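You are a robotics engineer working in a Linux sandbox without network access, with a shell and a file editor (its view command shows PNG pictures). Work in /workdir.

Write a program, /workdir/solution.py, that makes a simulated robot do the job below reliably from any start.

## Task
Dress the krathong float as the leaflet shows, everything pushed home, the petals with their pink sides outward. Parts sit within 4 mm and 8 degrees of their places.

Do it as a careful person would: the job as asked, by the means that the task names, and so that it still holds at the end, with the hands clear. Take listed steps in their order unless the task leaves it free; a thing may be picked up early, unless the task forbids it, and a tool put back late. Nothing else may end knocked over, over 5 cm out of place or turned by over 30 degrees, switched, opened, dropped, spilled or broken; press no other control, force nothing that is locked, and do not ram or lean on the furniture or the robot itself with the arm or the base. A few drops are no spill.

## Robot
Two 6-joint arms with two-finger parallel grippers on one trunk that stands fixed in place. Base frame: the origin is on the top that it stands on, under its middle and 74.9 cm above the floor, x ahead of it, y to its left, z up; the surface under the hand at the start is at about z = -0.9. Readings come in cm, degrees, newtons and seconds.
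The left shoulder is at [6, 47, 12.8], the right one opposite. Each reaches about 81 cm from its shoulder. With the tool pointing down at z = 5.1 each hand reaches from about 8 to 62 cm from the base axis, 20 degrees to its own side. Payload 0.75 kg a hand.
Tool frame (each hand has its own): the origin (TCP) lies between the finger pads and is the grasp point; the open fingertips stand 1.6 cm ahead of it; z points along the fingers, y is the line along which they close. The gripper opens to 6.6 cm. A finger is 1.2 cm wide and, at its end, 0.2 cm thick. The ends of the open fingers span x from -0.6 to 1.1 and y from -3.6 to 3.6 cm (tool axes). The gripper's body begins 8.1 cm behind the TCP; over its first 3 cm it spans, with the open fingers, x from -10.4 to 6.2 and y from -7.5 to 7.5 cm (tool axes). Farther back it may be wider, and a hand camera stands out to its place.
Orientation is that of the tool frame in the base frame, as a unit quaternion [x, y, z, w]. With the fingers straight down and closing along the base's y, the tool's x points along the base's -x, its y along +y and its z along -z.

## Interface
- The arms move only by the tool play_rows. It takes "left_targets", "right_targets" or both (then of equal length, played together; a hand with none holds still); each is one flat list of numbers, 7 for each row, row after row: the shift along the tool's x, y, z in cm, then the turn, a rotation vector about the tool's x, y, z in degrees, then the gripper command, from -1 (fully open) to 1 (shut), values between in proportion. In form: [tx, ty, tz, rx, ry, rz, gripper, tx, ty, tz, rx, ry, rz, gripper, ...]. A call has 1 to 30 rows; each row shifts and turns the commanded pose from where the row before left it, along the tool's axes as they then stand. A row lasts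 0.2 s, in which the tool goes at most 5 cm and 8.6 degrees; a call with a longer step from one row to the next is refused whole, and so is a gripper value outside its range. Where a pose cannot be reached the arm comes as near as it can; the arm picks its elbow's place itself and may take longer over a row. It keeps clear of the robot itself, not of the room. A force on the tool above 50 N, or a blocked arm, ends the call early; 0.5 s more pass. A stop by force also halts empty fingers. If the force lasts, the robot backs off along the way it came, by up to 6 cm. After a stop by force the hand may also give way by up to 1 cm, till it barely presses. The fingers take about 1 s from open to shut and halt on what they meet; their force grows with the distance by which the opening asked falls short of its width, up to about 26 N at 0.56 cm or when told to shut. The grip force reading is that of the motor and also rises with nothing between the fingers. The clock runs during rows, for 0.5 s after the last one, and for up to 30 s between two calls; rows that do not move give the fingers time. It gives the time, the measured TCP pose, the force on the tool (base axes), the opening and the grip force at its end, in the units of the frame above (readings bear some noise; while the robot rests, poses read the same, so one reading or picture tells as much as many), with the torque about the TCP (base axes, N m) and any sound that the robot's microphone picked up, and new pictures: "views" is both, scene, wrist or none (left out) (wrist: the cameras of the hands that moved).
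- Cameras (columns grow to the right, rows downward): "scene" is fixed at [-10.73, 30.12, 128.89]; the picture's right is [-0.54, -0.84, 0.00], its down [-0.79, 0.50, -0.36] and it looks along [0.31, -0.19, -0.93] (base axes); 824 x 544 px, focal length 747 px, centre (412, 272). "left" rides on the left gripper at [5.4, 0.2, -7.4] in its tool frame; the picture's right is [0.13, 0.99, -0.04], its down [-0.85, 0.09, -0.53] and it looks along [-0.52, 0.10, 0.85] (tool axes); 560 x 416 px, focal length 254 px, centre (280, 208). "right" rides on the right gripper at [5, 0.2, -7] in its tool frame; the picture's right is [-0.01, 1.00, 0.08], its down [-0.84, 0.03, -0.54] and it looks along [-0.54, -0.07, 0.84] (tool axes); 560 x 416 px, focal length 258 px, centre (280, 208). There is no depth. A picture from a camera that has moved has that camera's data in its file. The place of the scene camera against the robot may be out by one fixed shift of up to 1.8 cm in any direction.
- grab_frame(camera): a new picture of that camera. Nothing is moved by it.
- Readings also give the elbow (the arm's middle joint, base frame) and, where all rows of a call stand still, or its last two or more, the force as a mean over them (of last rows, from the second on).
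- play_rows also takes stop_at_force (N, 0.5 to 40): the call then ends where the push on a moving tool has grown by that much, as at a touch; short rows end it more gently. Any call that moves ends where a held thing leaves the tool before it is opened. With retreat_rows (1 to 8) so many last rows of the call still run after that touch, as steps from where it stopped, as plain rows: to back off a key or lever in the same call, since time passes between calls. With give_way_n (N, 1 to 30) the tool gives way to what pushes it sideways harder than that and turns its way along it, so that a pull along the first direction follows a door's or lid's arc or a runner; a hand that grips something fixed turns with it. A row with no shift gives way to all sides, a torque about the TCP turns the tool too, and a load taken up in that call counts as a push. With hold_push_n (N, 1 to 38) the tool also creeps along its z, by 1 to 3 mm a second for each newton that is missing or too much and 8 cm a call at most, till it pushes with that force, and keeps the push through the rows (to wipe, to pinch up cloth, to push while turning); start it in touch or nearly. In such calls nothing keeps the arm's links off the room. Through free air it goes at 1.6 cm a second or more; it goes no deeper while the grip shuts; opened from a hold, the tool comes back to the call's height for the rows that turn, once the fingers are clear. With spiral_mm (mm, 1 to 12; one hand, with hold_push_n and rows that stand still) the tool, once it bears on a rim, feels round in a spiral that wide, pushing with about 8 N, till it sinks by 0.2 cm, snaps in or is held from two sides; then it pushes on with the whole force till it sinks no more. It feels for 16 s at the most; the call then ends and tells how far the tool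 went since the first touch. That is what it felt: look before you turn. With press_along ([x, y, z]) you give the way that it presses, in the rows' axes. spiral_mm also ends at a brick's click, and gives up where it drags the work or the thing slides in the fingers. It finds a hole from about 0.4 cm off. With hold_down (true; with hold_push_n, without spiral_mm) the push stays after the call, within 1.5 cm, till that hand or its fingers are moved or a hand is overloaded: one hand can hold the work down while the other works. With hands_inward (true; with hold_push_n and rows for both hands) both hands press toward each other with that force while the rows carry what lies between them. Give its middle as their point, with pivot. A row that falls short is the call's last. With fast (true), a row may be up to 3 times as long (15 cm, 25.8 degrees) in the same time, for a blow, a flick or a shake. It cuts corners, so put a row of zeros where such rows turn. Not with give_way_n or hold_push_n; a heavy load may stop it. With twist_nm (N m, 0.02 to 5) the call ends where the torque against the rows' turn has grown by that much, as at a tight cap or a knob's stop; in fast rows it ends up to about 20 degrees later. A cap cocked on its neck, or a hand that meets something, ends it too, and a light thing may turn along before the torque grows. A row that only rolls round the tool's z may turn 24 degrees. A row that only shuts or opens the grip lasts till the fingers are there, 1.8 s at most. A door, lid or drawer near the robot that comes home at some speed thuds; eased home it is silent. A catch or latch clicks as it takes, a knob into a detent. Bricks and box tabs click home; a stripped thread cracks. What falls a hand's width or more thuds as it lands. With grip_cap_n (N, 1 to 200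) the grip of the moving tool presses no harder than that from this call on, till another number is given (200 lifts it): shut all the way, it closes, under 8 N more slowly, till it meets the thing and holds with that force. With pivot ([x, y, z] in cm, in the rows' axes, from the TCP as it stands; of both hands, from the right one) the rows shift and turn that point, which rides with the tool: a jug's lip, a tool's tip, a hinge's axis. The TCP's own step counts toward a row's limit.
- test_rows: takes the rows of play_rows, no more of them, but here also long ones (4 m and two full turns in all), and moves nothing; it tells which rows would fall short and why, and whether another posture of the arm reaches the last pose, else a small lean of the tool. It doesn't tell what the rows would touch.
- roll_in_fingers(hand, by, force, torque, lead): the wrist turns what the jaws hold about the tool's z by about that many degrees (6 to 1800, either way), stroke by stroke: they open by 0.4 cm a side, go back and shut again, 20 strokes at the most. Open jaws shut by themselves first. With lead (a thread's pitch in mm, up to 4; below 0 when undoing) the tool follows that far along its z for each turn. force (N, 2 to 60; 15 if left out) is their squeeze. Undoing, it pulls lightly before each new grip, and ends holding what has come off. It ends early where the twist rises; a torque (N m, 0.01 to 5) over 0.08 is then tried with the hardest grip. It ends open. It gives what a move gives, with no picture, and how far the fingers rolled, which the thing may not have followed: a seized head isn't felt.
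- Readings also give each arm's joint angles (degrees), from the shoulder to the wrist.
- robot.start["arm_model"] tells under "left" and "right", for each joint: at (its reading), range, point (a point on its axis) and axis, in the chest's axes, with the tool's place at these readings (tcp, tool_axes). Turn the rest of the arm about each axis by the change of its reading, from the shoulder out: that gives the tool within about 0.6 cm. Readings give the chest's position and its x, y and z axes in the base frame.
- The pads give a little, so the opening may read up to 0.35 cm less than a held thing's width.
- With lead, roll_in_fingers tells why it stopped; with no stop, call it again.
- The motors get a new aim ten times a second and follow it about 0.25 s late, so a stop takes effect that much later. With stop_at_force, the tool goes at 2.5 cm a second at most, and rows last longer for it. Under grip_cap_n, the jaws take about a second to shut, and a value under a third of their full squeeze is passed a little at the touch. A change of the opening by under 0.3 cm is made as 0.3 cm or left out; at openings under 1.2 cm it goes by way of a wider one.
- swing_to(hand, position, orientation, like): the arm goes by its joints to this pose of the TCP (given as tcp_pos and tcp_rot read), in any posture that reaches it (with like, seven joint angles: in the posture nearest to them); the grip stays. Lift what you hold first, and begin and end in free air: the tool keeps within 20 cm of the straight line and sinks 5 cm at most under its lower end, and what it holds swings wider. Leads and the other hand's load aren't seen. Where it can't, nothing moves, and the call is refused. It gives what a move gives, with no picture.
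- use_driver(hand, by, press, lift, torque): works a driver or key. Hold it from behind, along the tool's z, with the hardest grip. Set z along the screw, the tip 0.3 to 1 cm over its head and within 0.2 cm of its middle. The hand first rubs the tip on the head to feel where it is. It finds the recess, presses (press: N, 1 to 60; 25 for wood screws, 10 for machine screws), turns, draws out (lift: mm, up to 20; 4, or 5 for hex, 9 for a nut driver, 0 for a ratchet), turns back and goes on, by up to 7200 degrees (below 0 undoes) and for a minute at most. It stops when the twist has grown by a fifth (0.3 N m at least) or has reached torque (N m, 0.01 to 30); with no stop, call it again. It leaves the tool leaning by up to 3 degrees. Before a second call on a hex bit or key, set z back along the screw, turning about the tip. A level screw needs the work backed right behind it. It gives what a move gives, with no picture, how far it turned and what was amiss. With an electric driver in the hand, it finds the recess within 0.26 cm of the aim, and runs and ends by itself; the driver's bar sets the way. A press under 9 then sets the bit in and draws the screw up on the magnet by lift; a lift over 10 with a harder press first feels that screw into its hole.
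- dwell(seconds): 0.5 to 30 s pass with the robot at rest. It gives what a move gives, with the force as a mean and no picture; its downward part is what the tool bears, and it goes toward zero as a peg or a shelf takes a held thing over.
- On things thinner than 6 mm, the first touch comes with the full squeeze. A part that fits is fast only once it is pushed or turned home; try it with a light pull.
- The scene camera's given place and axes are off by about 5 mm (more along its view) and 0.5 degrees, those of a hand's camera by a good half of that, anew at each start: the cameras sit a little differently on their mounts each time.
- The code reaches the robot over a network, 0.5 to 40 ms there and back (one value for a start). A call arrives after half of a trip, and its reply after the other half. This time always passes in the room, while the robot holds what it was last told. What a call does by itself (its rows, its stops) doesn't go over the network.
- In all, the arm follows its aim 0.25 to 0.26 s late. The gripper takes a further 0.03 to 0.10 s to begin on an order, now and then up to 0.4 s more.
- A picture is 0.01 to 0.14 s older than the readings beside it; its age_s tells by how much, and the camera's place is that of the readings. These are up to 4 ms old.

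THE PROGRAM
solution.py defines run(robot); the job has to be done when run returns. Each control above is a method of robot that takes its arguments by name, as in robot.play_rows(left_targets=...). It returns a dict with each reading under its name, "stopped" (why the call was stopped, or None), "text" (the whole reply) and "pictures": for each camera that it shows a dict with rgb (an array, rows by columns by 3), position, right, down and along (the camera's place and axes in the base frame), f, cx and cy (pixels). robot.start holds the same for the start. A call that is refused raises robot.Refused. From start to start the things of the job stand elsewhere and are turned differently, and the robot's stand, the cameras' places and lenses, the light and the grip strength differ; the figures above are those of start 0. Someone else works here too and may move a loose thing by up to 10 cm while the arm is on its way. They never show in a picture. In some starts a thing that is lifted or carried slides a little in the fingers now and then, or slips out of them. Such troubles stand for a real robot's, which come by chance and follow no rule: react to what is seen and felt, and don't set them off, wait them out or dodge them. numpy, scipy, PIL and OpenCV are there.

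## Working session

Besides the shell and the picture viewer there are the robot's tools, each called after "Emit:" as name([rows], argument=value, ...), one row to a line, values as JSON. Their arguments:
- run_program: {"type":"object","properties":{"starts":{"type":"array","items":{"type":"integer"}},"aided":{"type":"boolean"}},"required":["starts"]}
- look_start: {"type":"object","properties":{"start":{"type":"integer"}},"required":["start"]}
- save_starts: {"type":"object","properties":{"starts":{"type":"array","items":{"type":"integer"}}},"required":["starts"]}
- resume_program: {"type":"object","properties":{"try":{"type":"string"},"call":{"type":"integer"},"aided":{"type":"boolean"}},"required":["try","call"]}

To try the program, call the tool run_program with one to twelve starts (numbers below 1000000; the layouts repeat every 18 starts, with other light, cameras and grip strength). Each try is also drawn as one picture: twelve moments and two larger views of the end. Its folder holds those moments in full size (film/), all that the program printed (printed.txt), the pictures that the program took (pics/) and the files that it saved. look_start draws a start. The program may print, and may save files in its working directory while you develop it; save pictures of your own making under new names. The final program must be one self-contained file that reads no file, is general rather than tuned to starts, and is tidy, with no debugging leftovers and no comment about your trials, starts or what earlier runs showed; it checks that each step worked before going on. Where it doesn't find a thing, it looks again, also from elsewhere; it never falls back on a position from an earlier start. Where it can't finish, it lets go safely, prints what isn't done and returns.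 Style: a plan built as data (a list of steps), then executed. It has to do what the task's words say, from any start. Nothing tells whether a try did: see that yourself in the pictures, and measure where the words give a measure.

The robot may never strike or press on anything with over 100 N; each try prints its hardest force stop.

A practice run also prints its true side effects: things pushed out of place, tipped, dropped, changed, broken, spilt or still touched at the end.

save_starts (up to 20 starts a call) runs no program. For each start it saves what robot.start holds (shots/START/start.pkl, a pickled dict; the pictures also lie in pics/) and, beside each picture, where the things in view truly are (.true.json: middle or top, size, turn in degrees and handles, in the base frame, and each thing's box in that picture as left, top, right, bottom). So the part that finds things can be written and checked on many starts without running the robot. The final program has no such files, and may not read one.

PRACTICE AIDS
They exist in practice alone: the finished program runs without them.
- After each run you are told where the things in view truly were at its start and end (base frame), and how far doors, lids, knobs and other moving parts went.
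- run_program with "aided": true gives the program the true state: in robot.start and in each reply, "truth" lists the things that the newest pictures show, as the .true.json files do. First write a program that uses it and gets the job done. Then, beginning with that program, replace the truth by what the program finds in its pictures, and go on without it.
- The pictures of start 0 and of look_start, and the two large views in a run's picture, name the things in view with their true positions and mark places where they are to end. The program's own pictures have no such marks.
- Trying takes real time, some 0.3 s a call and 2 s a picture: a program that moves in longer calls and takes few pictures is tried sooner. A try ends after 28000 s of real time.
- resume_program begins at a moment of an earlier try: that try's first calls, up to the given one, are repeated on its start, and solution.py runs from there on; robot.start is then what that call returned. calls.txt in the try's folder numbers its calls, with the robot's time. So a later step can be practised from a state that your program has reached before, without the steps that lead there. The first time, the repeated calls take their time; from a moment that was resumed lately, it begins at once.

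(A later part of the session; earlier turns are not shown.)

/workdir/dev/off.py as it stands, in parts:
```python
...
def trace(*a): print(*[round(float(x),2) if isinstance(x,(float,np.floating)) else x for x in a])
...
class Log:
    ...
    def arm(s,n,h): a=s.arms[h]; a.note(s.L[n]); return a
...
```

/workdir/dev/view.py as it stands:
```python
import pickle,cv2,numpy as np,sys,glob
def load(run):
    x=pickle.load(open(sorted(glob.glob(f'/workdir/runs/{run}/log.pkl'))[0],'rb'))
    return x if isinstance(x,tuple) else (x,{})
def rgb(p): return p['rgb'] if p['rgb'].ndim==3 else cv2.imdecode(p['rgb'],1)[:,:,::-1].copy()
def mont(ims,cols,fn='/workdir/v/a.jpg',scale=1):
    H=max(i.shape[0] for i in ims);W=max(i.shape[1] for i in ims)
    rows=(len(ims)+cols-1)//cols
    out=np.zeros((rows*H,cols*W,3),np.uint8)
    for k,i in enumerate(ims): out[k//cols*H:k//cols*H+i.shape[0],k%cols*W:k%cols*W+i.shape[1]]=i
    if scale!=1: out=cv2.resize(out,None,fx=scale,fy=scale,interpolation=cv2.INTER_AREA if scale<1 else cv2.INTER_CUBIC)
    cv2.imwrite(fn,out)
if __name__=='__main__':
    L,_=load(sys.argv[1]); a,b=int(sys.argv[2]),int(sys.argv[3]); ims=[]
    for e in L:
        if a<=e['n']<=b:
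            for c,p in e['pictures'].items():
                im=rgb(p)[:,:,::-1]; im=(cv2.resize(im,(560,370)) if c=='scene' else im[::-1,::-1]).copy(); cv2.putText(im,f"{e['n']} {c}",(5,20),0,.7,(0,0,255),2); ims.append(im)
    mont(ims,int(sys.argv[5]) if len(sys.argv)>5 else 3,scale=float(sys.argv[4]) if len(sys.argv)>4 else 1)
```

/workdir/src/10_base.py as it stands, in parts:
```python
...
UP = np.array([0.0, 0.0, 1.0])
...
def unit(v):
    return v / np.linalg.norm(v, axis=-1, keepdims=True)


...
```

View /workdir/v/a.jpg

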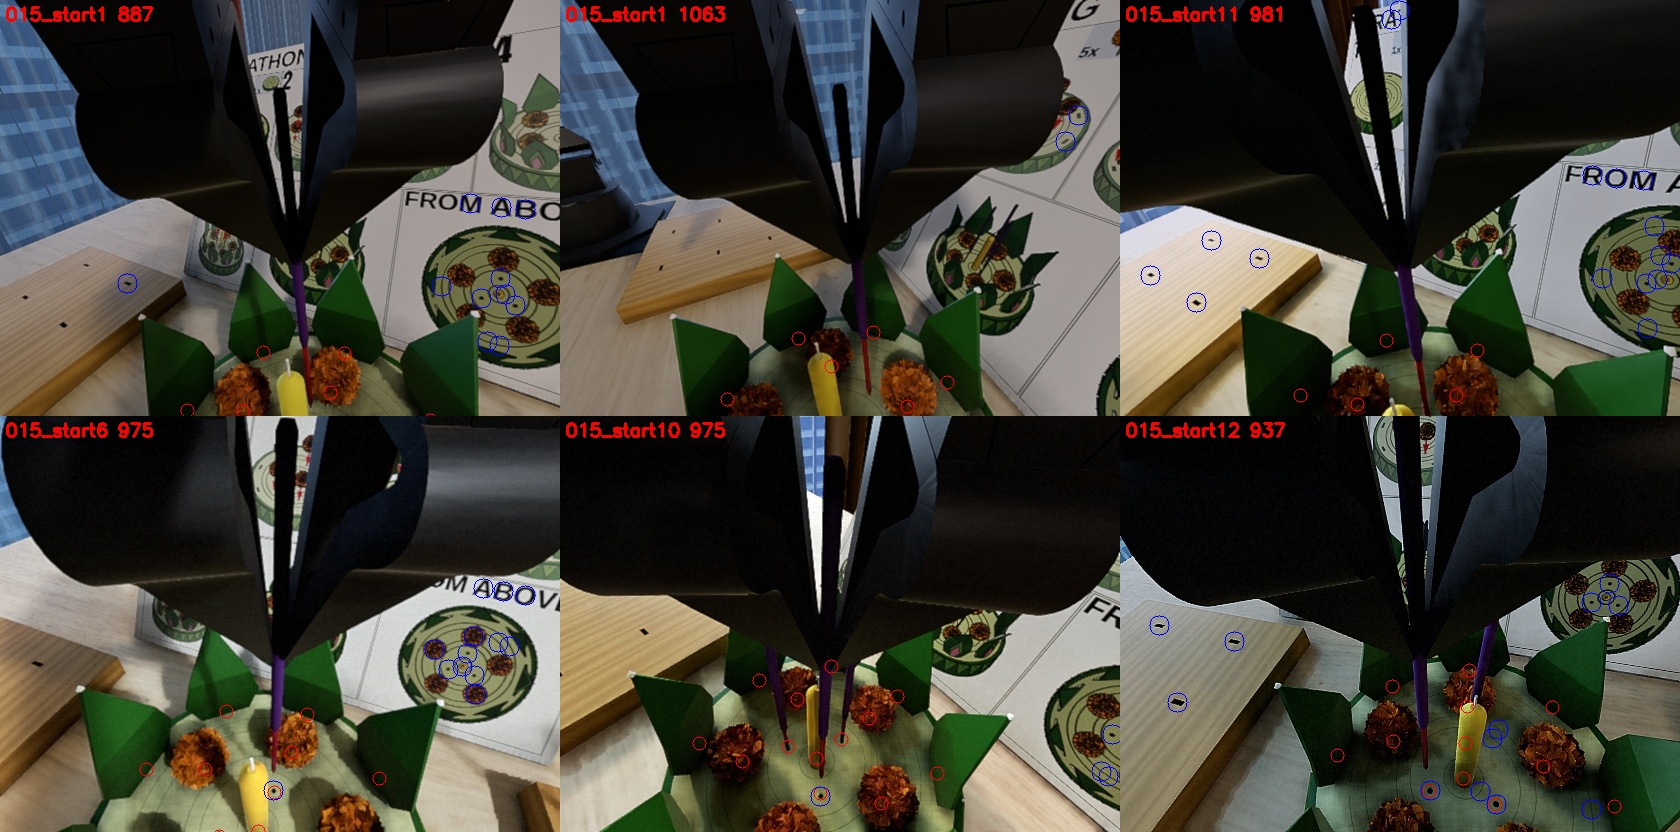

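```bash
cd /workdir && cat > dev/d5.py <<'E'
exec(open('/workdir/dev/off.py').read())
import re
num=lambda s:np.array(s.split(),float)
SH=[0, 0, 0.1, -0.1, 0, 0.2, -0.2, 0]
for d in sorted(glob.glob(f'/workdir/runs/{sys.argv[1]}_start*')):
    lg=Log(d.split('/')[-1]); C=[]; reg=None
    for l in open(d+'/trace.txt'):
        w=l.split(); B=re.findall(r'\[([^\]]*)\]',l)
        if len(w)<3: continue
        if w[2]=='hover': C=[]; reg=[]; n0=int(w[0]); hv=num(B[0])
        elif w[2]=='register' and reg==[]: reg=num(B[0]).tolist(); 
        elif w[2]=='creep': C.append((float(w[3]),num(B[0])))
        elif w[2] in('SUNK','MISS') and w[3]==sys.argv[2] and (int(w[4]) in reg or len(reg)>1):
            h=list(lg.L[n0]['pictures'])[0]; T=lg.arm(n0,h).tool; ex=unit(T[:3,0]*[1,1,0]); ey=np.cross(ex,UP)
            i=next(i for i,c in enumerate(C) if c[0]==-.35 and all(x[0] in(-.35,-.5) for x in C[i:-1])); P=np.array([c[1] for c in C[i-1:-1]]); z=max(.1,P[:,2].min()+.05)
            k=np.argmax(P[:,2]<=z); p=P[k] if k==0 else P[k]+(P[k-1]-P[k])*(z-P[k,2])/(P[k-1,2]-P[k,2])
            print(d[-3:],h[0],w[2],w[4],'x %.2f y %.2f'%(p@ex+SH[int(w[5])],p@ey),'depth',w[6],'hov',hv)
E
python dev/d5.py 015 incense | sort -k3,3 -k6,6n
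```

```text
rt6 r MISS 14 x -0.16 y 0.03 depth 0.23 hov [ 0.04 -0.01  0.1 ]
rt1 r MISS 15 x -0.04 y -0.04 depth 0.35 hov [ 0.01 -0.01  0.02]
t12 r MISS 14 x -0.03 y -0.05 depth 0.4 hov [ 0.   -0.01 -0.06]
t10 r MISS 16 x -0.02 y -0.01 depth 0.23 hov [ 0.03 -0.01  0.  ]
t12 r MISS 15 x -0.01 y -0.06 depth 0.07 hov [ 0.01 -0.02 -0.01]
t12 r MISS 15 x -0.00 y 0.11 depth 0.54 hov [-0.01 -0.   -0.03]
t10 r MISS 16 x 0.03 y -0.03 depth 0.09 hov [ 0.01 -0.    0.01]
rt6 r MISS 14 x 0.07 y 0.06 depth -0.03 hov [ 0.05 -0.01  0.16]
rt2 r SUNK 14 x -0.10 y 0.05 depth 1.95 hov [ 0.03 -0.02  0.13]
rt5 r SUNK 15 x -0.07 y -0.06 depth 2.01 hov [ 0.03 -0.03  0.04]
t12 r SUNK 14 x -0.05 y -0.06 depth 1.82 hov [ 0.01 -0.01 -0.04]
t10 r SUNK 14 x -0.04 y -0.01 depth 2.03 hov [ 0.02 -0.02 -0.01]
rt6 r SUNK 16 x -0.03 y -0.01 depth 1.94 hov [-0.    0.02  0.02]
t12 r SUNK 16 x -0.02 y 0.06 depth 1.69 hov [ 0.02 -0.01  0.01]
rt5 r SUNK 16 x -0.01 y -0.01 depth 2.63 hov [0.01 0.   0.02]
rt6 r SUNK 15 x -0.01 y 0.05 depth 1.69 hov [-0.   -0.01 -0.01]
rt2 r SUNK 15 x -0.00 y 0.04 depth 1.96 hov [ 0.04 -0.04  0.12]
rt1 r SUNK 16 x 0.01 y -0.01 depth 1.87 hov [ 0.02 -0.    0.07]
t10 r SUNK 15 x 0.01 y 0.02 depth 1.72 hov [ 0.03 -0.03  0.01]
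rt2 r SUNK 16 x 0.02 y -0.05 depth 1.81 hov [0.04 0.   0.05]
rt1 r SUNK 15 x 0.03 y 0.01 depth 1.67 hov [ 0.02 -0.01  0.02]
t11 r SUNK 16 x 0.03 y -0.04 depth 1.98 hov [-0.01  0.   -0.08]
rt6 r SUNK 14 x 0.04 y 0.01 depth 1.71 hov [ 0.04 -0.02  0.13]
rt5 r SUNK 14 x 0.05 y 0.03 depth 2.26 hov [0.01 0.02 0.05]
t10 r SUNK 16 x 0.09 y 0.01 depth 1.83 hov [-0.03 -0.   -0.11]
t12 r SUNK 15 x 0.15 y -0.02 depth 2.13 hov [0.   0.01 0.04]
```

```bash
cd /workdir && for s in 1:15 12:1 10:16; do grep -B7 -E "MISS incense ${s#*:}" runs/015_start${s%:*}/trace.txt | cut -c1-80 | grep -vE "creep 0\.[0-9]"; done | head -50; cat > dev/truth.py <<'E'
"""last true poses of all parts against the float"""
exec(open('/workdir/dev/off.py').read())
for d in sorted(glob.glob(f'/workdir/runs/{sys.argv[1]}_start*')):
    L,_=load(d.split('/')[-1]); T=[e['truth'] for e in L if e.get('truth')]
    if len(sys.argv)>2: print(T[-1]); break
    T=[t['things'] if isinstance(t,dict) else t for t in T]
    fl=[x for t in T for x in t if 'float' in x['name']][-1]; c=np.array(fl['centre'])
    A={tuple(((np.array(x['centre'])-c)[:2]/1.5).round()):x for t in T[-8:] for x in t if 'incense' in x['name'] and np.hypot(*(x['centre']-c)[:2])<4}
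    print(d[-3:],fl['size'][0],[(np.array(x['centre'])-c).round(1).tolist() for x in A.values()])
E
python dev/truth.py 015
```

```text
1126 1651 creep -0.35 [-0.   -0.05  0.45] [5.9 8.1 3.6] 0.34
1127 1652 creep -0.35 [0.07 0.05 0.39] [4.1 7.1 3.1] 0.34
1128 1653 creep -0.35 [ 0.05  0.   -0.02] [4.  8.  3.1] 0.34
1129 1654 creep -0.35 [ 0.05 -0.   -0.37] [4.3 7.5 3.3] 0.34
1130 1654 creep -0.35 [ 0.   -0.07 -0.37] [-3.7 -6.8 -1. ] 0.34
1131 1655 creep -0.35 [ 0.07  0.01 -0.35] [0.5 0.2 3. ] 0.34
1132 1656 MISS incense 15 0 0.35
875 1407 creep -0.4 [-0.08  0.16  0.77] [ 8.3 12.6  2.9] 0.36
876 1407 creep -0.42 [ 0.06 -0.02  0.24] [ 8.6 13.3  2.3] 0.36
877 1408 creep -0.35 [ 0.04 -0.03 -0.23] [ 8.5 13.7  3.4] 0.36
878 1409 creep -0.35 [ 0.06  0.01 -0.39] [ 8.3 11.3  4.5] 0.36
879 1409 creep -0.35 [ 0.03 -0.03 -0.4 ] [6.5 8.1 1.9] 0.36
880 1410 creep -0.35 [ 0.04  0.02 -0.4 ] [6.2 7.6 3.9] 0.36
881 1411 MISS incense 14 0 0.4
--
949 1498 creep -0.17 [ 0.   -0.06  0.3 ] [ 8.6 14.2  4.4] 0.36
950 1499 creep -0.35 [-0.02  0.13  0.26] [6.2 9.9 2.5] 0.36
951 1500 creep -0.35 [-0.05  0.07 -0.17] [ 8.2 13.9  2.8] 0.36
952 1500 creep -0.35 [ 0.02  0.05 -0.47] [ 7.2 12.1  3.5] 0.36
953 1501 creep -0.35 [-0.02  0.01 -0.54] [ 0.2 -0.1 -2.3] 0.36
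954 1502 creep -0.35 [ 0.02  0.06 -0.54] [5.6 8.8 3.8] 0.36
955 1503 MISS incense 15 0 0.54
--
972 1527 creep -0.63 [-0.04 -0.1   0.95] [ 8.8 15.8  4.1] 0.36
973 1528 creep -0.6 [0.09 0.13 0.75] [ 8.1 15.2  4.4] 0.36
974 1529 creep -0.4 [0.07 0.   0.23] [ 9.4 16.   4. ] 0.36
975 1529 creep -0.35 [-0.01 -0.11 -0.04] [ 7.4 12.3  2.2] 0.36
976 1530 creep -0.35 [ 0.1  -0.01 -0.07] [ 7.5 13.4  3.5] 0.36
977 1531 creep -0.35 [ 0.13  0.07 -0.07] [ 7.6 13.5  7. ] 0.36
978 1531 MISS incense 15 1 0.07
988 1510 creep -0.42 [0.04 0.05 0.62] [3.1 5.2 0. ] 0.37
989 1511 creep -0.27 [-0.   -0.02  0.45] [3.9 7.1 1.4] 0.37
990 1512 creep -0.35 [-0.   -0.02  0.17] [5.2 7.  3.5] 0.37
991 1512 creep -0.35 [0.04 0.06 0.01] [3.7 6.8 3. ] 0.37
992 1513 creep -0.35 [ 0.03  0.05 -0.15] [ 0.3  2.7 -0.9] 0.37
993 1514 creep -0.35 [ 0.05  0.07 -0.23] [1.4 3.4 3.3] 0.37
994 1515 MISS incense 16 0 0.23
--
1008 1536 creep -0.6 [-0.08 -0.    0.88] [2.8 5.7 3.6] 0.37
1009 1537 creep -0.53 [-0.01  0.01  0.57] [3.  5.1 2.7] 0.37
1010 1537 creep -0.22 [0.05 0.03 0.43] [1.5 3.3 2.6] 0.37
1011 1538 creep -0.35 [ 0.   -0.06  0.02] [2.3 4.  2.5] 0.37
1012 1539 creep -0.35 [ 0.02 -0.04  0.01] [-1.2 -2.8  0.3] 0.37
1013 1539 creep -0.35 [ 0.05 -0.03 -0.09] [ 1.5 -0.5  4.2] 0.37
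1014 1540 MISS incense 16 1 0.09
rt1 18.4 [[-1.1, -2.2, 7.8]]
t10 19.2 [[-1.1, -2.3, 8.1]]
t11 19.4 [[-1.5, -2.0, 8.3]]
t12 19.3 [[-1.1, -2.2, 8.1]]
rt2 18.9 [[-1.2, -1.8, 7.9]]
rt3 19.2 []
rt4 19.1 []
rt5 19.4 [[-1.1, -2.0, 8.2]]
rt6 19.6 [[-1.2, -2.3, 8.3]]
rt7 19.4 []
rt8 18.6 []
rt9 18.5 []
```

```bash
cd /workdir && cat > dev/st.sh <<'E'
grep -E " stand " /workdir/runs/$1/trace.txt | awk -v t=${2:-0.33} '{s=$0; gsub(/\[ */,"[",s); split(s,a,"] "); split(a[2],b," "); split(a[1],c,"["); split(c[2],d," "); if (b[3]>t) { k=$1" "$4; if (k!=last) printf "\n%s:", k; last=k; printf " (%d,%d)%s/%s", d[1],d[2],b[2],b[3] } }'; echo
E
for s in 7 9; do echo == $s; grep leaflet runs/015_start$s/trace.txt | cut -c1-160; bash dev/st.sh 015_start$s; done; bash dev/st.sh 015_start4 | tail -9;  bash dev/st.sh 015_start3 | head -5; python dev/view.py 015_start7 41 62 0.8 4
```

```text
== 7
49 126 leaflet 1463 [-0.87  0.01  0.5 ] -20.06 18.11 [ 51.55  21.9   -0.48  68.36  21.8   28.59  51.3  -21.27  -0.48  68.11 -21.37  28.59]

59 petal: (43,33)0.71/0.68 (41,22)0.69/0.64 (34,23)0.67/0.6 (35,34)0.63/0.6 (52,1)0.63/0.44 (52,4)0.61/0.35 (52,0)0.6/0.4 (52,4)0.58/0.39 (26,24)0.57/0.57 (52,-12)0.56/0.36 (52,1)0.55/0.43 (51,1)0.54/0.38 (52,-11)0.53/0.36 (34,23)0.52/0.59 (52,0)0.52/0.39 (19,25)0.52/0.56
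59 marigold: (24,-22)0.71/0.57 (31,-25)0.71/0.58 (24,-29)0.7/0.49 (31,-33)0.7/0.52 (24,-37)0.67/0.49
59 candle: (38,-29)0.69/0.49
59 incense: (46,-28)0.56/0.68 (46,-36)0.55/0.65 (45,-21)0.49/0.62
78 petal: (41,22)0.63/0.62 (43,33)0.62/0.64 (53,1)0.62/0.36 (34,23)0.59/0.59 (53,3)0.59/0.35 (52,4)0.58/0.35 (19,25)0.57/0.57 (35,34)0.56/0.6 (26,24)0.55/0.57 (53,-9)0.52/0.34
78 marigold: (24,-22)0.73/0.57 (31,-25)0.73/0.54 (24,-29)0.72/0.48 (31,-33)0.71/0.49 (24,-37)0.7/0.48
78 candle: (38,-29)0.71/0.46
78 incense: (46,-36)0.63/0.68 (46,-28)0.62/0.69 (45,-21)0.5/0.64
96 petal: (41,22)0.66/0.62 (43,33)0.64/0.64 (34,23)0.62/0.59 (52,4)0.58/0.37 (35,34)0.58/0.59 (52,0)0.56/0.36 (26,24)0.55/0.57 (19,25)0.55/0.56 (54,-9)0.52/0.37
96 marigold: (24,-22)0.74/0.56 (31,-25)0.74/0.54 (24,-29)0.72/0.48 (31,-33)0.72/0.49 (24,-37)0.7/0.48
96 candle: (38,-29)0.71/0.46
96 incense: (46,-36)0.66/0.68 (46,-28)0.6/0.67 (45,-21)0.53/0.63
== 9
51 133 leaflet 1766 [-0.86  0.05  0.5 ] -18.81 18.98 [ 52.35  18.68  -0.17  68.74  17.75  28.16  49.93 -24.04  -0.17  66.32 -24.97  28.16]

61 petal: (47,21)0.77/0.63 (47,31)0.76/0.64 (40,22)0.76/0.58 (40,32)0.73/0.61 (33,22)0.68/0.57 (28,4)0.65/0.34 (33,32)0.64/0.57 (40,22)0.63/0.56 (53,1)0.61/0.34 (51,-2)0.61/0.4 (48,31)0.59/0.47 (26,22)0.57/0.52 (52,0)0.56/0.39 (54,13)0.55/0.34 (52,-3)0.54/0.44 (47,32)0.54/0.67 (26,32)0.52/0.51
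61 marigold: (24,-22)0.65/0.51 (24,-29)0.64/0.43 (31,-33)0.64/0.48 (31,-25)0.64/0.5 (24,-36)0.63/0.47
61 candle: (38,-29)0.5/0.37
61 incense: (45,-30)0.58/0.58 (45,-22)0.53/0.58 (45,-37)0.52/0.61
81 petal: (47,21)0.76/0.63 (47,31)0.71/0.65 (40,22)0.7/0.58 (40,32)0.68/0.6 (33,22)0.62/0.57 (53,0)0.61/0.35 (33,32)0.61/0.55 (47,32)0.61/0.64 (52,-4)0.61/0.34 (52,0)0.59/0.36 (53,-2)0.59/0.38 (26,22)0.54/0.54 (26,32)0.53/0.53
81 marigold: (24,-22)0.68/0.54 (31,-25)0.65/0.49 (24,-29)0.65/0.45 (24,-36)0.64/0.46 (31,-33)0.64/0.47
81 candle: (38,-29)0.51/0.36 (53,-1)0.36/0.37
81 incense: (45,-29)0.63/0.64 (45,-37)0.6/0.65 (45,-22)0.57/0.62
99 petal: (47,21)0.78/0.63 (47,32)0.74/0.66 (40,22)0.73/0.58 (40,32)0.7/0.62 (33,22)0.66/0.57 (33,32)0.63/0.57 (52,-4)0.61/0.35 (52,1)0.59/0.36 (26,22)0.56/0.54 (52,-4)0.56/0.34 (52,1)0.55/0.34 (26,32)0.53/0.52
99 marigold: (24,-22)0.68/0.51 (31,-25)0.66/0.49 (24,-29)0.66/0.43 (24,-36)0.65/0.47 (31,-33)0.64/0.47
99 candle: (38,-29)0.5/0.36 (53,-1)0.41/0.34 (54,-5)0.35/0.34 (55,12)0.29/0.38
99 incense: (45,-30)0.62/0.62 (44,-37)0.59/0.64 (45,-22)0.56/0.6
819 petal: (36,5)0.7/0.35 (43,-10)0.68/0.42 (34,-10)0.68/0.34 (37,-12)0.65/0.36 (52,3)0.64/0.38 (45,-8)0.61/0.45 (52,3)0.6/0.39 (53,-15)0.6/0.36
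819 candle: (41,-31)0.69/0.48 (43,-11)0.4/0.38
819 incense: (48,-22)0.54/0.64 (48,-30)0.49/0.65 (49,-38)0.47/0.67
838 petal: (45,-8)0.7/0.36 (47,-2)0.69/0.62 (45,-8)0.67/0.43 (54,3)0.66/0.34 (47,-2)0.66/0.47 (54,3)0.64/0.35
838 candle: (41,-31)0.7/0.52
838 incense: (48,-30)0.56/0.69 (49,-38)0.56/0.7 (48,-22)0.55/0.66
856 petal: (47,-2)0.73/0.62 (45,-8)0.7/0.54 (46,-2)0.69/0.64 (44,-8)0.67/0.34 (45,-8)0.65/0.53 (55,-9)0.64/0.42
856 candle: (41,-31)0.71/0.5
856 incense: (49,-38)0.55/0.7 (48,-22)0.54/0.66 (48,-30)0.53/0.67

59 petal: (42,32)0.7/0.61 (43,21)0.68/0.62 (35,32)0.68/0.57 (35,21)0.68/0.58 (28,21)0.59/0.57 (42,32)0.57/0.64 (28,32)0.56/0.55 (42,21)0.52/0.61 (35,32)0.5/0.6 (53,-17)0.5/0.38 (35,21)0.5/0.55 (21,31)0.5/0.53 (52,3)0.5/0.4 (21,21)0.5/0.53
59 marigold: (34,-34)0.68/0.51 (27,-31)0.68/0.47 (27,-24)0.68/0.54 (34,-27)0.68/0.49 (28,-38)0.68/0.46
59 candle: (41,-30)0.6/0.49 (53,7)0.41/0.37 (53,-15)0.32/0.38 (52,-16)0.24/0.39
59 incense: (48,-29)0.5/0.62 (49,-37)0.48/0.65 (48,-21)0.42/0.58
```

View /workdir/v/a.jpg

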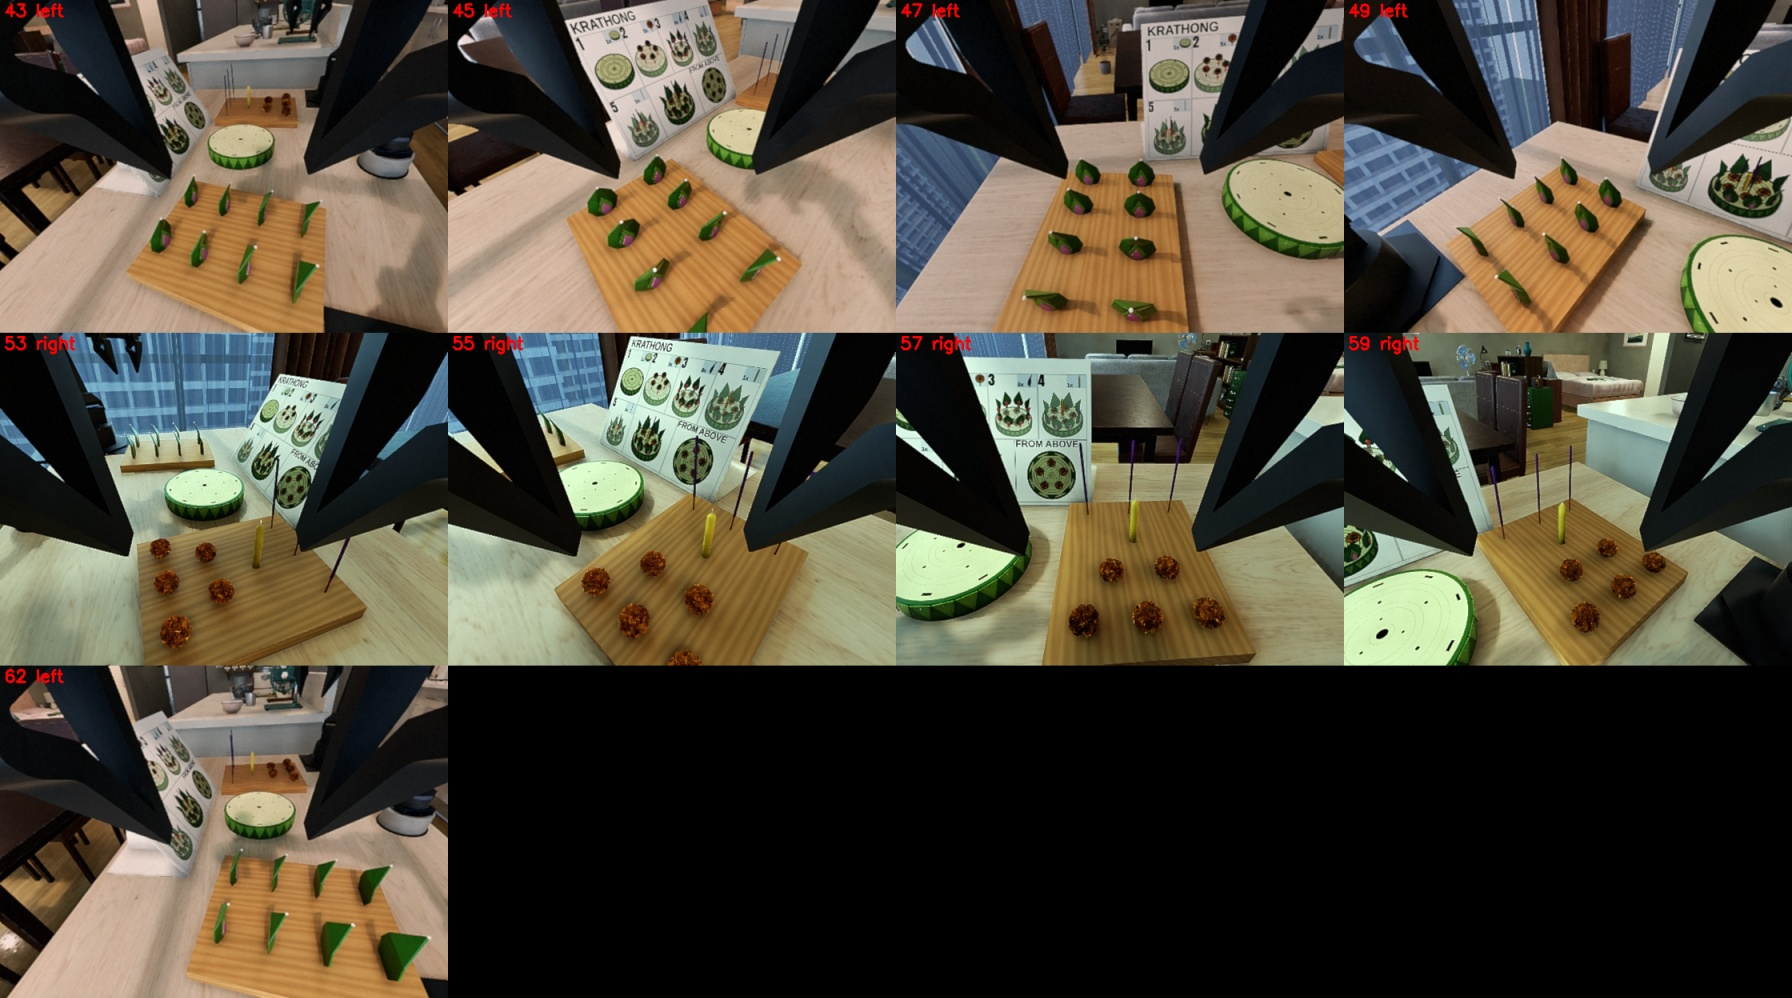

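```bash
cd /workdir && ls && wc -l src/* && cat build.py && ls dev && ls runs 2>/dev/null | tail -20
```

```text
build.py
dev
mont.py
old
pics
runs
shots
solution.py
src
start0
v
z.py
  199 src/10_base.py
  166 src/15_shapes.py
  249 src/20_arm.py
   85 src/25_outline.py
  128 src/30_float.py
  172 src/40_room.py
  127 src/50_find.py
  121 src/55_plan.py
  355 src/60_job.py
 1602 total
import sys,glob,re
dev='dev' in sys.argv
parts=[open(f).read().strip('\n') for f in sorted(glob.glob('/workdir/src/*.py'))]
s='\n\n\n'.join(parts)+'\n'
if dev:
    s=s.replace('def run(robot):','def main(robot):')+open('/workdir/dev/hook.py').read()
    for f in sys.argv[2:]: s+=open(f).read()
else: s=''.join(l for l in s.splitlines(True) if not l.rstrip().endswith('#D'))
open('/workdir/solution.py','w').write(s); compile(s,'solution.py','exec'); print(len(s.splitlines()),'lines')
a1.py
a10.py
a11.py
a12.py
a13.py
a14.py
a15.py
a16.py
a17.py
a18.py
a2.py
a3.py
a4.py
a5.py
a6.py
a7.py
a8.py
a9.py
b1.py
b10.py
b11.py
b12.py
b13.py
b14.py
b15.py
b16.py
b2.py
b3.py
b4.py
b5.py
b6.py
b7.py
b8.py
b9.py
c1.py
c2.py
c3.py
common.py
d1.py
d2.py
d3.py
d4.py
d5.py
e1.py
e2.py
e3.py
e4.py
e5.py
e6.py
e7.py
e8.py
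ed.py
events.py
fake.py
fl.py
hook.py
id_005_start0.pkl
id_005_start14.pkl
kept.py
kin.py
off.py
probe_lib.py
rec.py
show.py
st.sh
sum.sh
truth.py
view.py
015_start8
015_start9
F_start0_
F_start10_
F_start11_
F_start12_
F_start13_
F_start14_
F_start15_
F_start16_
F_start17_
F_start1_
F_start2_
F_start3_
F_start4_
F_start5_
F_start6_
F_start7_
F_start8_
F_start9_
```

```bash
cd /workdir && cat src/60_job.py
```

```text
# ---------------------------------------------------------------- the job

# Views as turn from the arm's own heading, lean and roll in degrees, and distance.
HIGH_VIEWS = [(0, 15, 0, 22), (0, 25, 80, 21), (0, 22, 145, 21), (30, 30, 60, 21), (-30, 30, 0, 21),
              (-25, 25, -80, 22), (0, 22, -145, 21), (25, 15, -60, 24)]
LOW_VIEWS = [(-60, 35, 0, 19), (-30, 20, 0, 23), (-20, 45, 0, 19), (0, 30, 0, 16), (20, 45, 0, 19),
             (30, 20, 0, 23), (60, 35, 0, 19)]
WIDE_VIEWS = [(-40, 22, 0, 40), (-10, 15, 0, 35), (35, 18, 0, 37), (70, 22, 0, 40)]
FLOAT_VIEWS = [(-25, 12, 0, 36), (25, 25, 0, 36)]
IN_HAND = np.array([0.3, 0.12, 0.3, 0.025, 0.08, 0.025])  # how far a part may sit off, along and round the tool's axes


class Job:
    """Carries out steps, each of which checks its own result."""

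    def __init__(self, robot):
        self.arms = [Arm(robot, hand) for hand in HANDS]
        for arm, partner in zip(self.arms, self.arms[::-1]):
            arm.partner = partner
        self.homes = {arm: arm.tool for arm in self.arms}
        self.room, self.leaflet, self.stations = None, None, {}
        self.sightings, self.calibrated = [], False
        self.failures = []  # the tool poses of grasps that went wrong
        self.close_ups = []  # pictures in which a part was not as expected
        self.side_view = None  # the other hand's picture of the held part, with the holding tool's pose then

    def execute(self, plan):
        for step in plan:
            trace("STEP", step.action)  #D
            try:
                getattr(self, step.action)(*step.args)
            except Trouble:
                self.failures += [grasp.part.pose @ grasp.tool for grasp in step.args if isinstance(grasp, Grasp)]
                raise

    def count(self):
        return len(self.room.seated()) if self.room else 0

    def preparation(self):
        """The steps that find out how things stand, at the start or after a trouble."""
        if not self.calibrated:
            actions = ["wake", "find_float", "learn_arms", "survey", "choose_stations", "refine_arms"]
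        elif any(arm.kind for arm in self.arms):
            actions = ["wake", "follow_float", "choose_stations"]
        else:
            actions = ["wake", "follow_float", "survey", "choose_stations"]
        return [Step(action) for action in actions]

    # ------------------------------------------------------------ getting about

    def wake(self):
        for arm in self.arms:
            arm.resume()
            if arm.kind and not arm.feels(arm.kind):
                trace("LOST", arm.kind.name, arm.tool[:3, 3], arm.width)  #D
                arm.kind = arm.hold = None

    def travel(self, arm, goal, elbow_room=5.0):
        """Take the tool to a pose by a clear way, sending the other hand off where it is near."""
        q = arm.chain.inverse(goal, margin=4 * DEG)
        if q is None:
            raise Trouble("the %s hand can't reach its goal" % arm.hand)
        if Space(self.room, arm).room_to_partner(q) < elbow_room or not self.move(arm, q):
            self.park(arm.partner)
            if not self.move(arm, q):
                raise Trouble("the %s hand has no clear way" % arm.hand)

    def move(self, arm, q):
        legs = Space(self.room, arm).way(q)
        for leg in legs or []:
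            arm.follow(leg)
        return legs is not None

    def park(self, arm):
        rest = pose((22, 26 * arm.side, 28), tool_axes(-50 * DEG * arm.side, 18 * DEG))
        if gap(arm.tool, rest)[0] > 2 and not self.move(arm, arm.chain.inverse(rest)):
            raise Trouble("the %s hand has no clear way" % arm.hand)

    def roomy(self, arm, T, need=2.0):
        q = arm.chain.inverse(T)
        return q is not None and overhang(q) < 13.5 and Space(self.room, arm).room_to_things(q) > need

    def look_at(self, arm, target, views):
        """Pictures of a target from these views, or from the nearest ones that the arm can take."""
        arm.fingers(Arm.OPEN)
        self.park(arm.partner)
        for turn, lean, roll, distance in views:
            heading = arm.chain.heading(target) + arm.side * turn * DEG
            for factor, more in itertools.product((1, 1.15, 0.85, 1.3), (0, 10, -10, 20)):
                T = arm.view(target, heading, (lean + more) * DEG, roll * DEG, distance * factor)
                if self.roomy(arm, T):
                    self.travel(arm, T)
                    yield arm.look()
                    break
            else:  #D
                trace("no view", arm.hand, turn, lean, roll, distance)  #D

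    # ------------------------------------------------------------ getting to know the room

    def find_float(self):
        """Find the float roughly, and take the room round it as filled till it has been seen."""
        level = FLOAT_HEIGHT - 0.6
        for turn, shift in [(0, 0), (25, -5), (-25, -5), (50, -10), (0, -12)]:
            for arm, home in self.homes.items():
                view = pose((shift, 0, 0)) @ home @ flat_pose(0, 0, 0, arm.side * turn * DEG)
                if self.room:
                    self.travel(arm, view)
                elif shift:
                    arm.go(view)
                shot = arm.look()
                pixels, holes = match_holes(shot, level, 0.96, 1.0)
                trace("find", arm.hand, holes)  #D
                if len(holes) >= 9:
                    x, y, yaw = fit_flat(HOLES[holes] * 0.96, shot.on_level(pixels, level))
                    self.room = Room(flat_pose(x, y, level, yaw), 0.96)
                    return
        raise Trouble("the float is not to be seen")

    def sight(self, shot, within=np.inf):
        """Keep where a picture shows the holes, which must lie within so much of where they are expected."""
        room = self.room
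        pixels, holes = match_holes(shot, room.top[2, 3], room.scale, 0.8)
        trace("sight", shot.arm.hand, len(holes))  #D
        if len(holes) >= 8:
            self.sightings.append((shot, pixels, holes))
            off = shot.on_level(pixels, room.top[2, 3]) - apply(room.top, HOLES[holes] * room.scale)
            if np.median(np.linalg.norm(off, axis=1)) > within:
                raise Trouble("the float has been moved")

    def fit_arms(self):
        """Fit the arms' errors to the sightings; gives the float's pose and size."""
        before = [arm.errors for arm in self.arms]
        if all(sum(shot.arm is arm for shot, _, _ in self.sightings) >= 4 for arm in self.arms):
            top, scale, misses = calibrate(self.arms, self.sightings, self.room.top, self.room.scale)
            trace("cal", top[:3, 3], yaw_of(top) / DEG, scale * 100, misses.max(), len(misses), [round(np.abs(a.errors / ERROR_SPREAD).max(), 1) for a in self.arms])  #D
            if np.sum(misses > 0.7) < 2 and all(np.abs(arm.errors / ERROR_SPREAD).max() < 7 for arm in self.arms):
                return top, scale
        for arm, errors in zip(self.arms, before):
            arm.assume(errors)
        raise Trouble("the float's holes don't fit together from view to view")

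    def learn_arms(self):
        """Measure the arms' errors, and the float's place and size, on its holes."""
        self.sightings, self.leaflet, self.stations = [], None, {}
        first, second = self.arms
        for arm, views in [(first, HIGH_VIEWS[:5]), (second, HIGH_VIEWS), (first, HIGH_VIEWS[5:])]:
            for shot in self.look_at(arm, self.room.top[:3, 3], views):
                self.sight(shot)
        self.room = Room(*self.fit_arms())

    def refine_arms(self):
        """Measure the arms again in postures like those that they will work in."""
        for arm in self.arms:
            for T in (self.stations[arm.partner][2], self.stations[arm][1], self.stations[arm][0]):
                self.travel(arm, T)
                self.sight(arm.look(), 2.0)
            for shot in self.look_at(arm, self.room.top[:3, 3], LOW_VIEWS):
                self.sight(shot, 2.0)
            self.park(arm)
        self.room.correct(*self.fit_arms())
        self.calibrated = True

    def follow_float(self):
        arm = min(self.arms, key=lambda arm: (arm.kind is not None, gap(arm.tool, self.room.top)[0]))
        top = locate_float(list(self.look_at(arm, self.room.top[:3, 3], FLOAT_VIEWS)), self.room)
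        if gap(top, self.room.top)[0] > 1.5:
            self.stations = {}
        self.room.move_float(top)

    def survey(self):
        """Find the leaflet, the racks and the parts that stand in them."""
        room, shots, self.close_ups = self.room, self.close_ups, []
        for turn, shift in [(0, (0, 0)), (-15, (10, -2)), (15, (-3, -8))]:
            for arm in self.arms:
                centre = np.array([self.homes[arm][0, 3] + shift[0], (27 + shift[1]) * arm.side, room.top[2, 3]])
                shots += self.look_at(arm, centre, [(first + turn, *rest) for first, *rest in WIDE_VIEWS])
                self.leaflet = self.leaflet or find_leaflet(shots + [shot for shot, _, _ in self.sightings], room)
                room.fixtures["ahead"] = self.leaflet or room.fixtures["ahead"]
            standing = []
            for name in ("petal", "marigold", "candle", "incense"):
                standing += standing_parts(shots, room, room.kinds[name], standing)
            if len(standing) + len(room.seated()) == len(HOLES):
                room.parts = [*room.seated().values(), *standing]
                for side in {room.side(part) for part in standing}:
                    room.fixtures[side] = rack_under([part for part in standing if room.side(part) == side], room)
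                return
        raise Trouble("not all parts are to be seen")

    def choose_stations(self):
        self.stations = self.stations or {arm: self.station(arm) for arm in self.arms}

    def station(self, holder):
        """A free spot near the float: the poses in which one hand shows short and long parts and the other looks."""
        room, watcher, choices = self.room, holder.partner, []
        showing, watching = Space(room, holder, loaded=False), Space(room, watcher, loaded=False)
        for away, aside, lift in itertools.product((15, 13, 17, 9, 5), (0, 3, -3, 6, -6), (0, 3, 10)):
            spot = np.array([room.top[0, 3] - away, room.top[1, 3] + aside, room.table + 4 + lift])
            low = pose(spot + UP * 5, tool_axes(holder.chain.heading(spot) + holder.side * 25 * DEG, 32 * DEG))
            shown = [holder.chain.inverse(T) for T in (low, raised(low, 7))]
            if any(q is None for q in shown) or (away < 12 and lift < 10):
                continue
            free = min(distances(room.walls(), spot[None])[0], cdist([spot + UP * 4], showing.points).min() - 3,
                       *map(showing.room_to_things, shown))
            for turn, lean, distance in [(10, 40, 24), (0, 42, 24), (0, 46, 26), (-10, 46, 28)]:
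                heading = watcher.chain.heading(spot) + watcher.side * turn * DEG
                watch = watcher.view(spot + UP * 3.5, heading, lean * DEG, 0, distance)
                q = watcher.chain.inverse(watch)
                if q is not None:
                    apart = min(room_between(Space.body(watcher, q), Space.body(holder, p)) for p in shown)
                    drawback = abs(away - 15) + abs(aside) + 2 * lift + distance - turn / 5
                    choices.append((min(3, free, apart, watching.room_to_things(q)) - 0.03 * drawback,
                                    (low, raised(low, 7), watch)))
        if not choices:
            raise Trouble("there is no spot where the hands can meet")
        trace("station", holder.hand, max(c[0] for c in choices), max(choices, key=lambda c: c[0])[1][0][:3, 3])  #D
        return max(choices, key=lambda choice: choice[0])[1]

    # ------------------------------------------------------------ handling parts

    def sight_part(self, arm, part, spread):
        """A standing part's pose as the hand's camera has it now; None where it isn't there, or not that way round."""
        room, T, shot = self.room, part.pose, arm.look()
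        if part.hole is not None:
            T = register(shot, room, room.blinds())[0] @ inv(room.top) @ T
        fits = [fit_pose([(shot, np.eye(4))], part.kind.solids, T @ flat_pose(0, 0, 0, turn), np.array(spread),
                         floor=room.floor(part), blinds=room.blinds(but=part), runs=2)
                for turn in ((0,) if part.kind.round else (0, np.pi))]
        scores = [mean_match(matches) for _, matches in fits]
        trace("part", part.kind.name, part.hole, (inv(T) @ fits[0][0])[:3, 3], rotvec((inv(T) @ fits[0][0])[:3, :3]) / DEG, np.array(scores))  #D
        keep("part", [shot], part.kind.solids, fits[0][0], room.floor(part))  #D
        if scores[0] >= max(0.3, *scores):
            return fits[0][0]
        self.close_ups = [shot]
        return None

    def pick(self, grasp):
        arm, part, kind = grasp.arm, grasp.part, grasp.part.kind
        arm.fingers(kind.opening + (0.6 if part.hole is None else 0))
        self.travel(arm, backed(part.pose @ grasp.tool, BACK))
        found = self.sight_part(arm, part, [0.45, 0.45, 0.05, 0.01, 0.01, 1e-4 if kind.round else 0.04])
        if found is None:
            raise Trouble("a %s is not where it was" % kind.name)
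        if part.hole is None:
            self.room.move_rack(part, found)
        goal = found @ grasp.tool
        arm.go(raised(goal, 1.0))
        arm.lower(goal, PAD)
        if np.hypot(*arm.offset(goal, PAD)[:2]) > 0.1:
            arm.creep(goal, PAD, 0)
        hold = inv(arm.tool) @ found
        hold[1, 3] -= (hold @ grasp.tool)[1, 3]
        arm.fingers(0, kind.force)
        trace("grip", arm.width)  #D
        if not arm.feels(kind):
            arm.fingers(kind.opening)
            arm.go(backed(arm.tool, BACK))
            raise Trouble("the fingers missed a %s" % kind.name)
        self.room.parts.remove(part)
        arm.kind, arm.hold = kind, hold
        arm.draw(hold[:3, 3], self.room.depth + 0.8)

    def gauge(self, arm):
        """Measure with both hands' cameras how the part sits in the fingers."""
        low, high, watch = self.stations[arm]
        self.travel(arm, between(low, high, np.clip((np.linalg.norm(arm.hold[:3, 3]) - 6) / 6, 0, 1)), 0)
        if gap(arm.partner.tool, watch)[0] > 1.5 and not self.move(arm.partner, arm.partner.chain.inverse(watch)):
            raise Trouble("the %s hand has no clear way" % arm.partner.hand)
        arm.partner.fingers(Arm.OPEN)
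        own = arm.look()
        self.side_view = arm.partner.look(), own.tool
        for spread in (1, 3):
            hold, matches = fit_pose([(own, own.tool), self.side_view], arm.kind.solids, arm.hold,
                                     IN_HAND * spread, about=np.eye(4), runs=3)
            trace("gauge", arm.kind.name, hold[:3, 3], hold[:3, 3] - arm.hold[:3, 3], rotvec(hold[:3, :3] @ arm.hold[:3, :3].T) / DEG, np.array([mean_match([m]) for m in matches]), arm.width)  #D
            keep("gauge", [own, self.side_view[0]], arm.kind.solids, own.tool @ hold)  #D
            if min(mean_match([match]) for match in matches) > 0.3:
                arm.hold = hold
                return
        raise Trouble("the %s is not in the fingers as it should be" % arm.kind.name)

    def over_hole(self, grasp, top):
        """The tool pose that has the held part upright on the mouth of its hole."""
        room, hold = self.room, grasp.arm.hold
        mouth = top @ inv(room.top) @ room.mouth(grasp.part.hole)
        spin = yaw_of(grasp.tool) - yaw_of(inv(hold)) if grasp.part.kind.round else 0.0
        return mouth @ flat_pose(0, 0, 0, spin) @ inv(hold)

    def aim(self, grasp):
        """Hover over the hole and see exactly where it is; gives the tool pose for the part's tip on it."""
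        arm, room = grasp.arm, self.room
        goal = self.over_hole(grasp, room.top)
        self.travel(arm, raised(goal, HOVER + 2))
        arm.go(raised(goal, HOVER))
        shot = arm.look()
        hold, matches = fit_pose([(shot, shot.tool), self.side_view], arm.kind.solids, arm.hold, IN_HAND,
                                 about=np.eye(4), runs=2)
        trace("hover", hold[:3, 3] - arm.hold[:3, 3], np.array([mean_match([m]) for m in matches]), arm.width)  #D
        keep("hover", [shot], arm.kind.solids, shot.tool @ hold)  #D
        if mean_match(matches[:1]) < 0.25 or gap(hold, arm.hold)[0] > 0.2:
            return None
        arm.hold = between(arm.hold, hold, 0.5)
        top, found, shown = register(shot, room, room.blinds() + [(s, shot.tool @ arm.hold) for s in arm.kind.solids])
        if len(found) < 0.3 * len(shown) and grasp.part.hole not in found:
            raise Trouble("the float is not where it was")
        if len(found) >= 3 or gap(top, room.top)[0] > 0.3:
            room.move_float(flat_pose(*top[:2, 3], room.top[2, 3], yaw_of(top)))
        return self.over_hole(grasp, top)

    def insert(self, grasp):
        arm, room = grasp.arm, self.room
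        for attempt, shift in enumerate([0, 0, 0.1, -0.1, 0, 0.2, -0.2, 0]):
            goal = self.aim(grasp)
            if goal is not None:
                tip = arm.hold[:3, 3]
                goal = pose(shift * unit(goal[:3, 0] * [1, 1, 0])) @ goal
                arm.line_up(goal, tip)
                depth = arm.sink(goal, tip, room.depth)
                trace("SUNK" if depth > 0.6 else "MISS", arm.kind.name, grasp.part.hole, attempt, depth)  #D
                if depth > 0.6:
                    return
                arm.draw(tip, depth + 0.8)
            if goal is None or attempt in (0, 3, 6):
                self.gauge(arm)
        raise Trouble("a %s won't go into its hole" % arm.kind.name)

    def release(self, grasp):
        arm, part, room = grasp.arm, grasp.part, self.room
        arm.fingers(part.kind.opening)
        arm.kind = arm.hold = None
        part.pose = room.seat(part.hole)
        room.parts.append(part)
        arm.go(backed(arm.tool, BACK))
        found = self.sight_part(arm, part, [0.05, 0.05, 0.3, 0.03, 0.03, 1e-4 if part.kind.round else 0.04])
        if found is None or found[2, 3] - part.pose[2, 3] > 0.8:
            trace("NOT HOME")  #D

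    def stand_clear(self):
        for arm in self.arms:
            self.park(arm)


def run(robot):
    job, troubles = Job(robot), []
    expose(job)  #D
    while len(troubles) < 15 and sum(count == job.count() for count, _ in troubles) < 3:
        try:
            job.execute(job.preparation())
            job.execute(Planner(job.room, job.arms, job.failures).plan() + [Step("follow_float"), Step("stand_clear")])
            return
        except (Trouble, robot.Refused) as trouble:
            trace("TROUBLE", trouble)  #D
            troubles.append((job.count(), trouble))
            if "not all parts" in str(trouble): break  #D
    print("Not done: %s." % troubles[-1][1])
```

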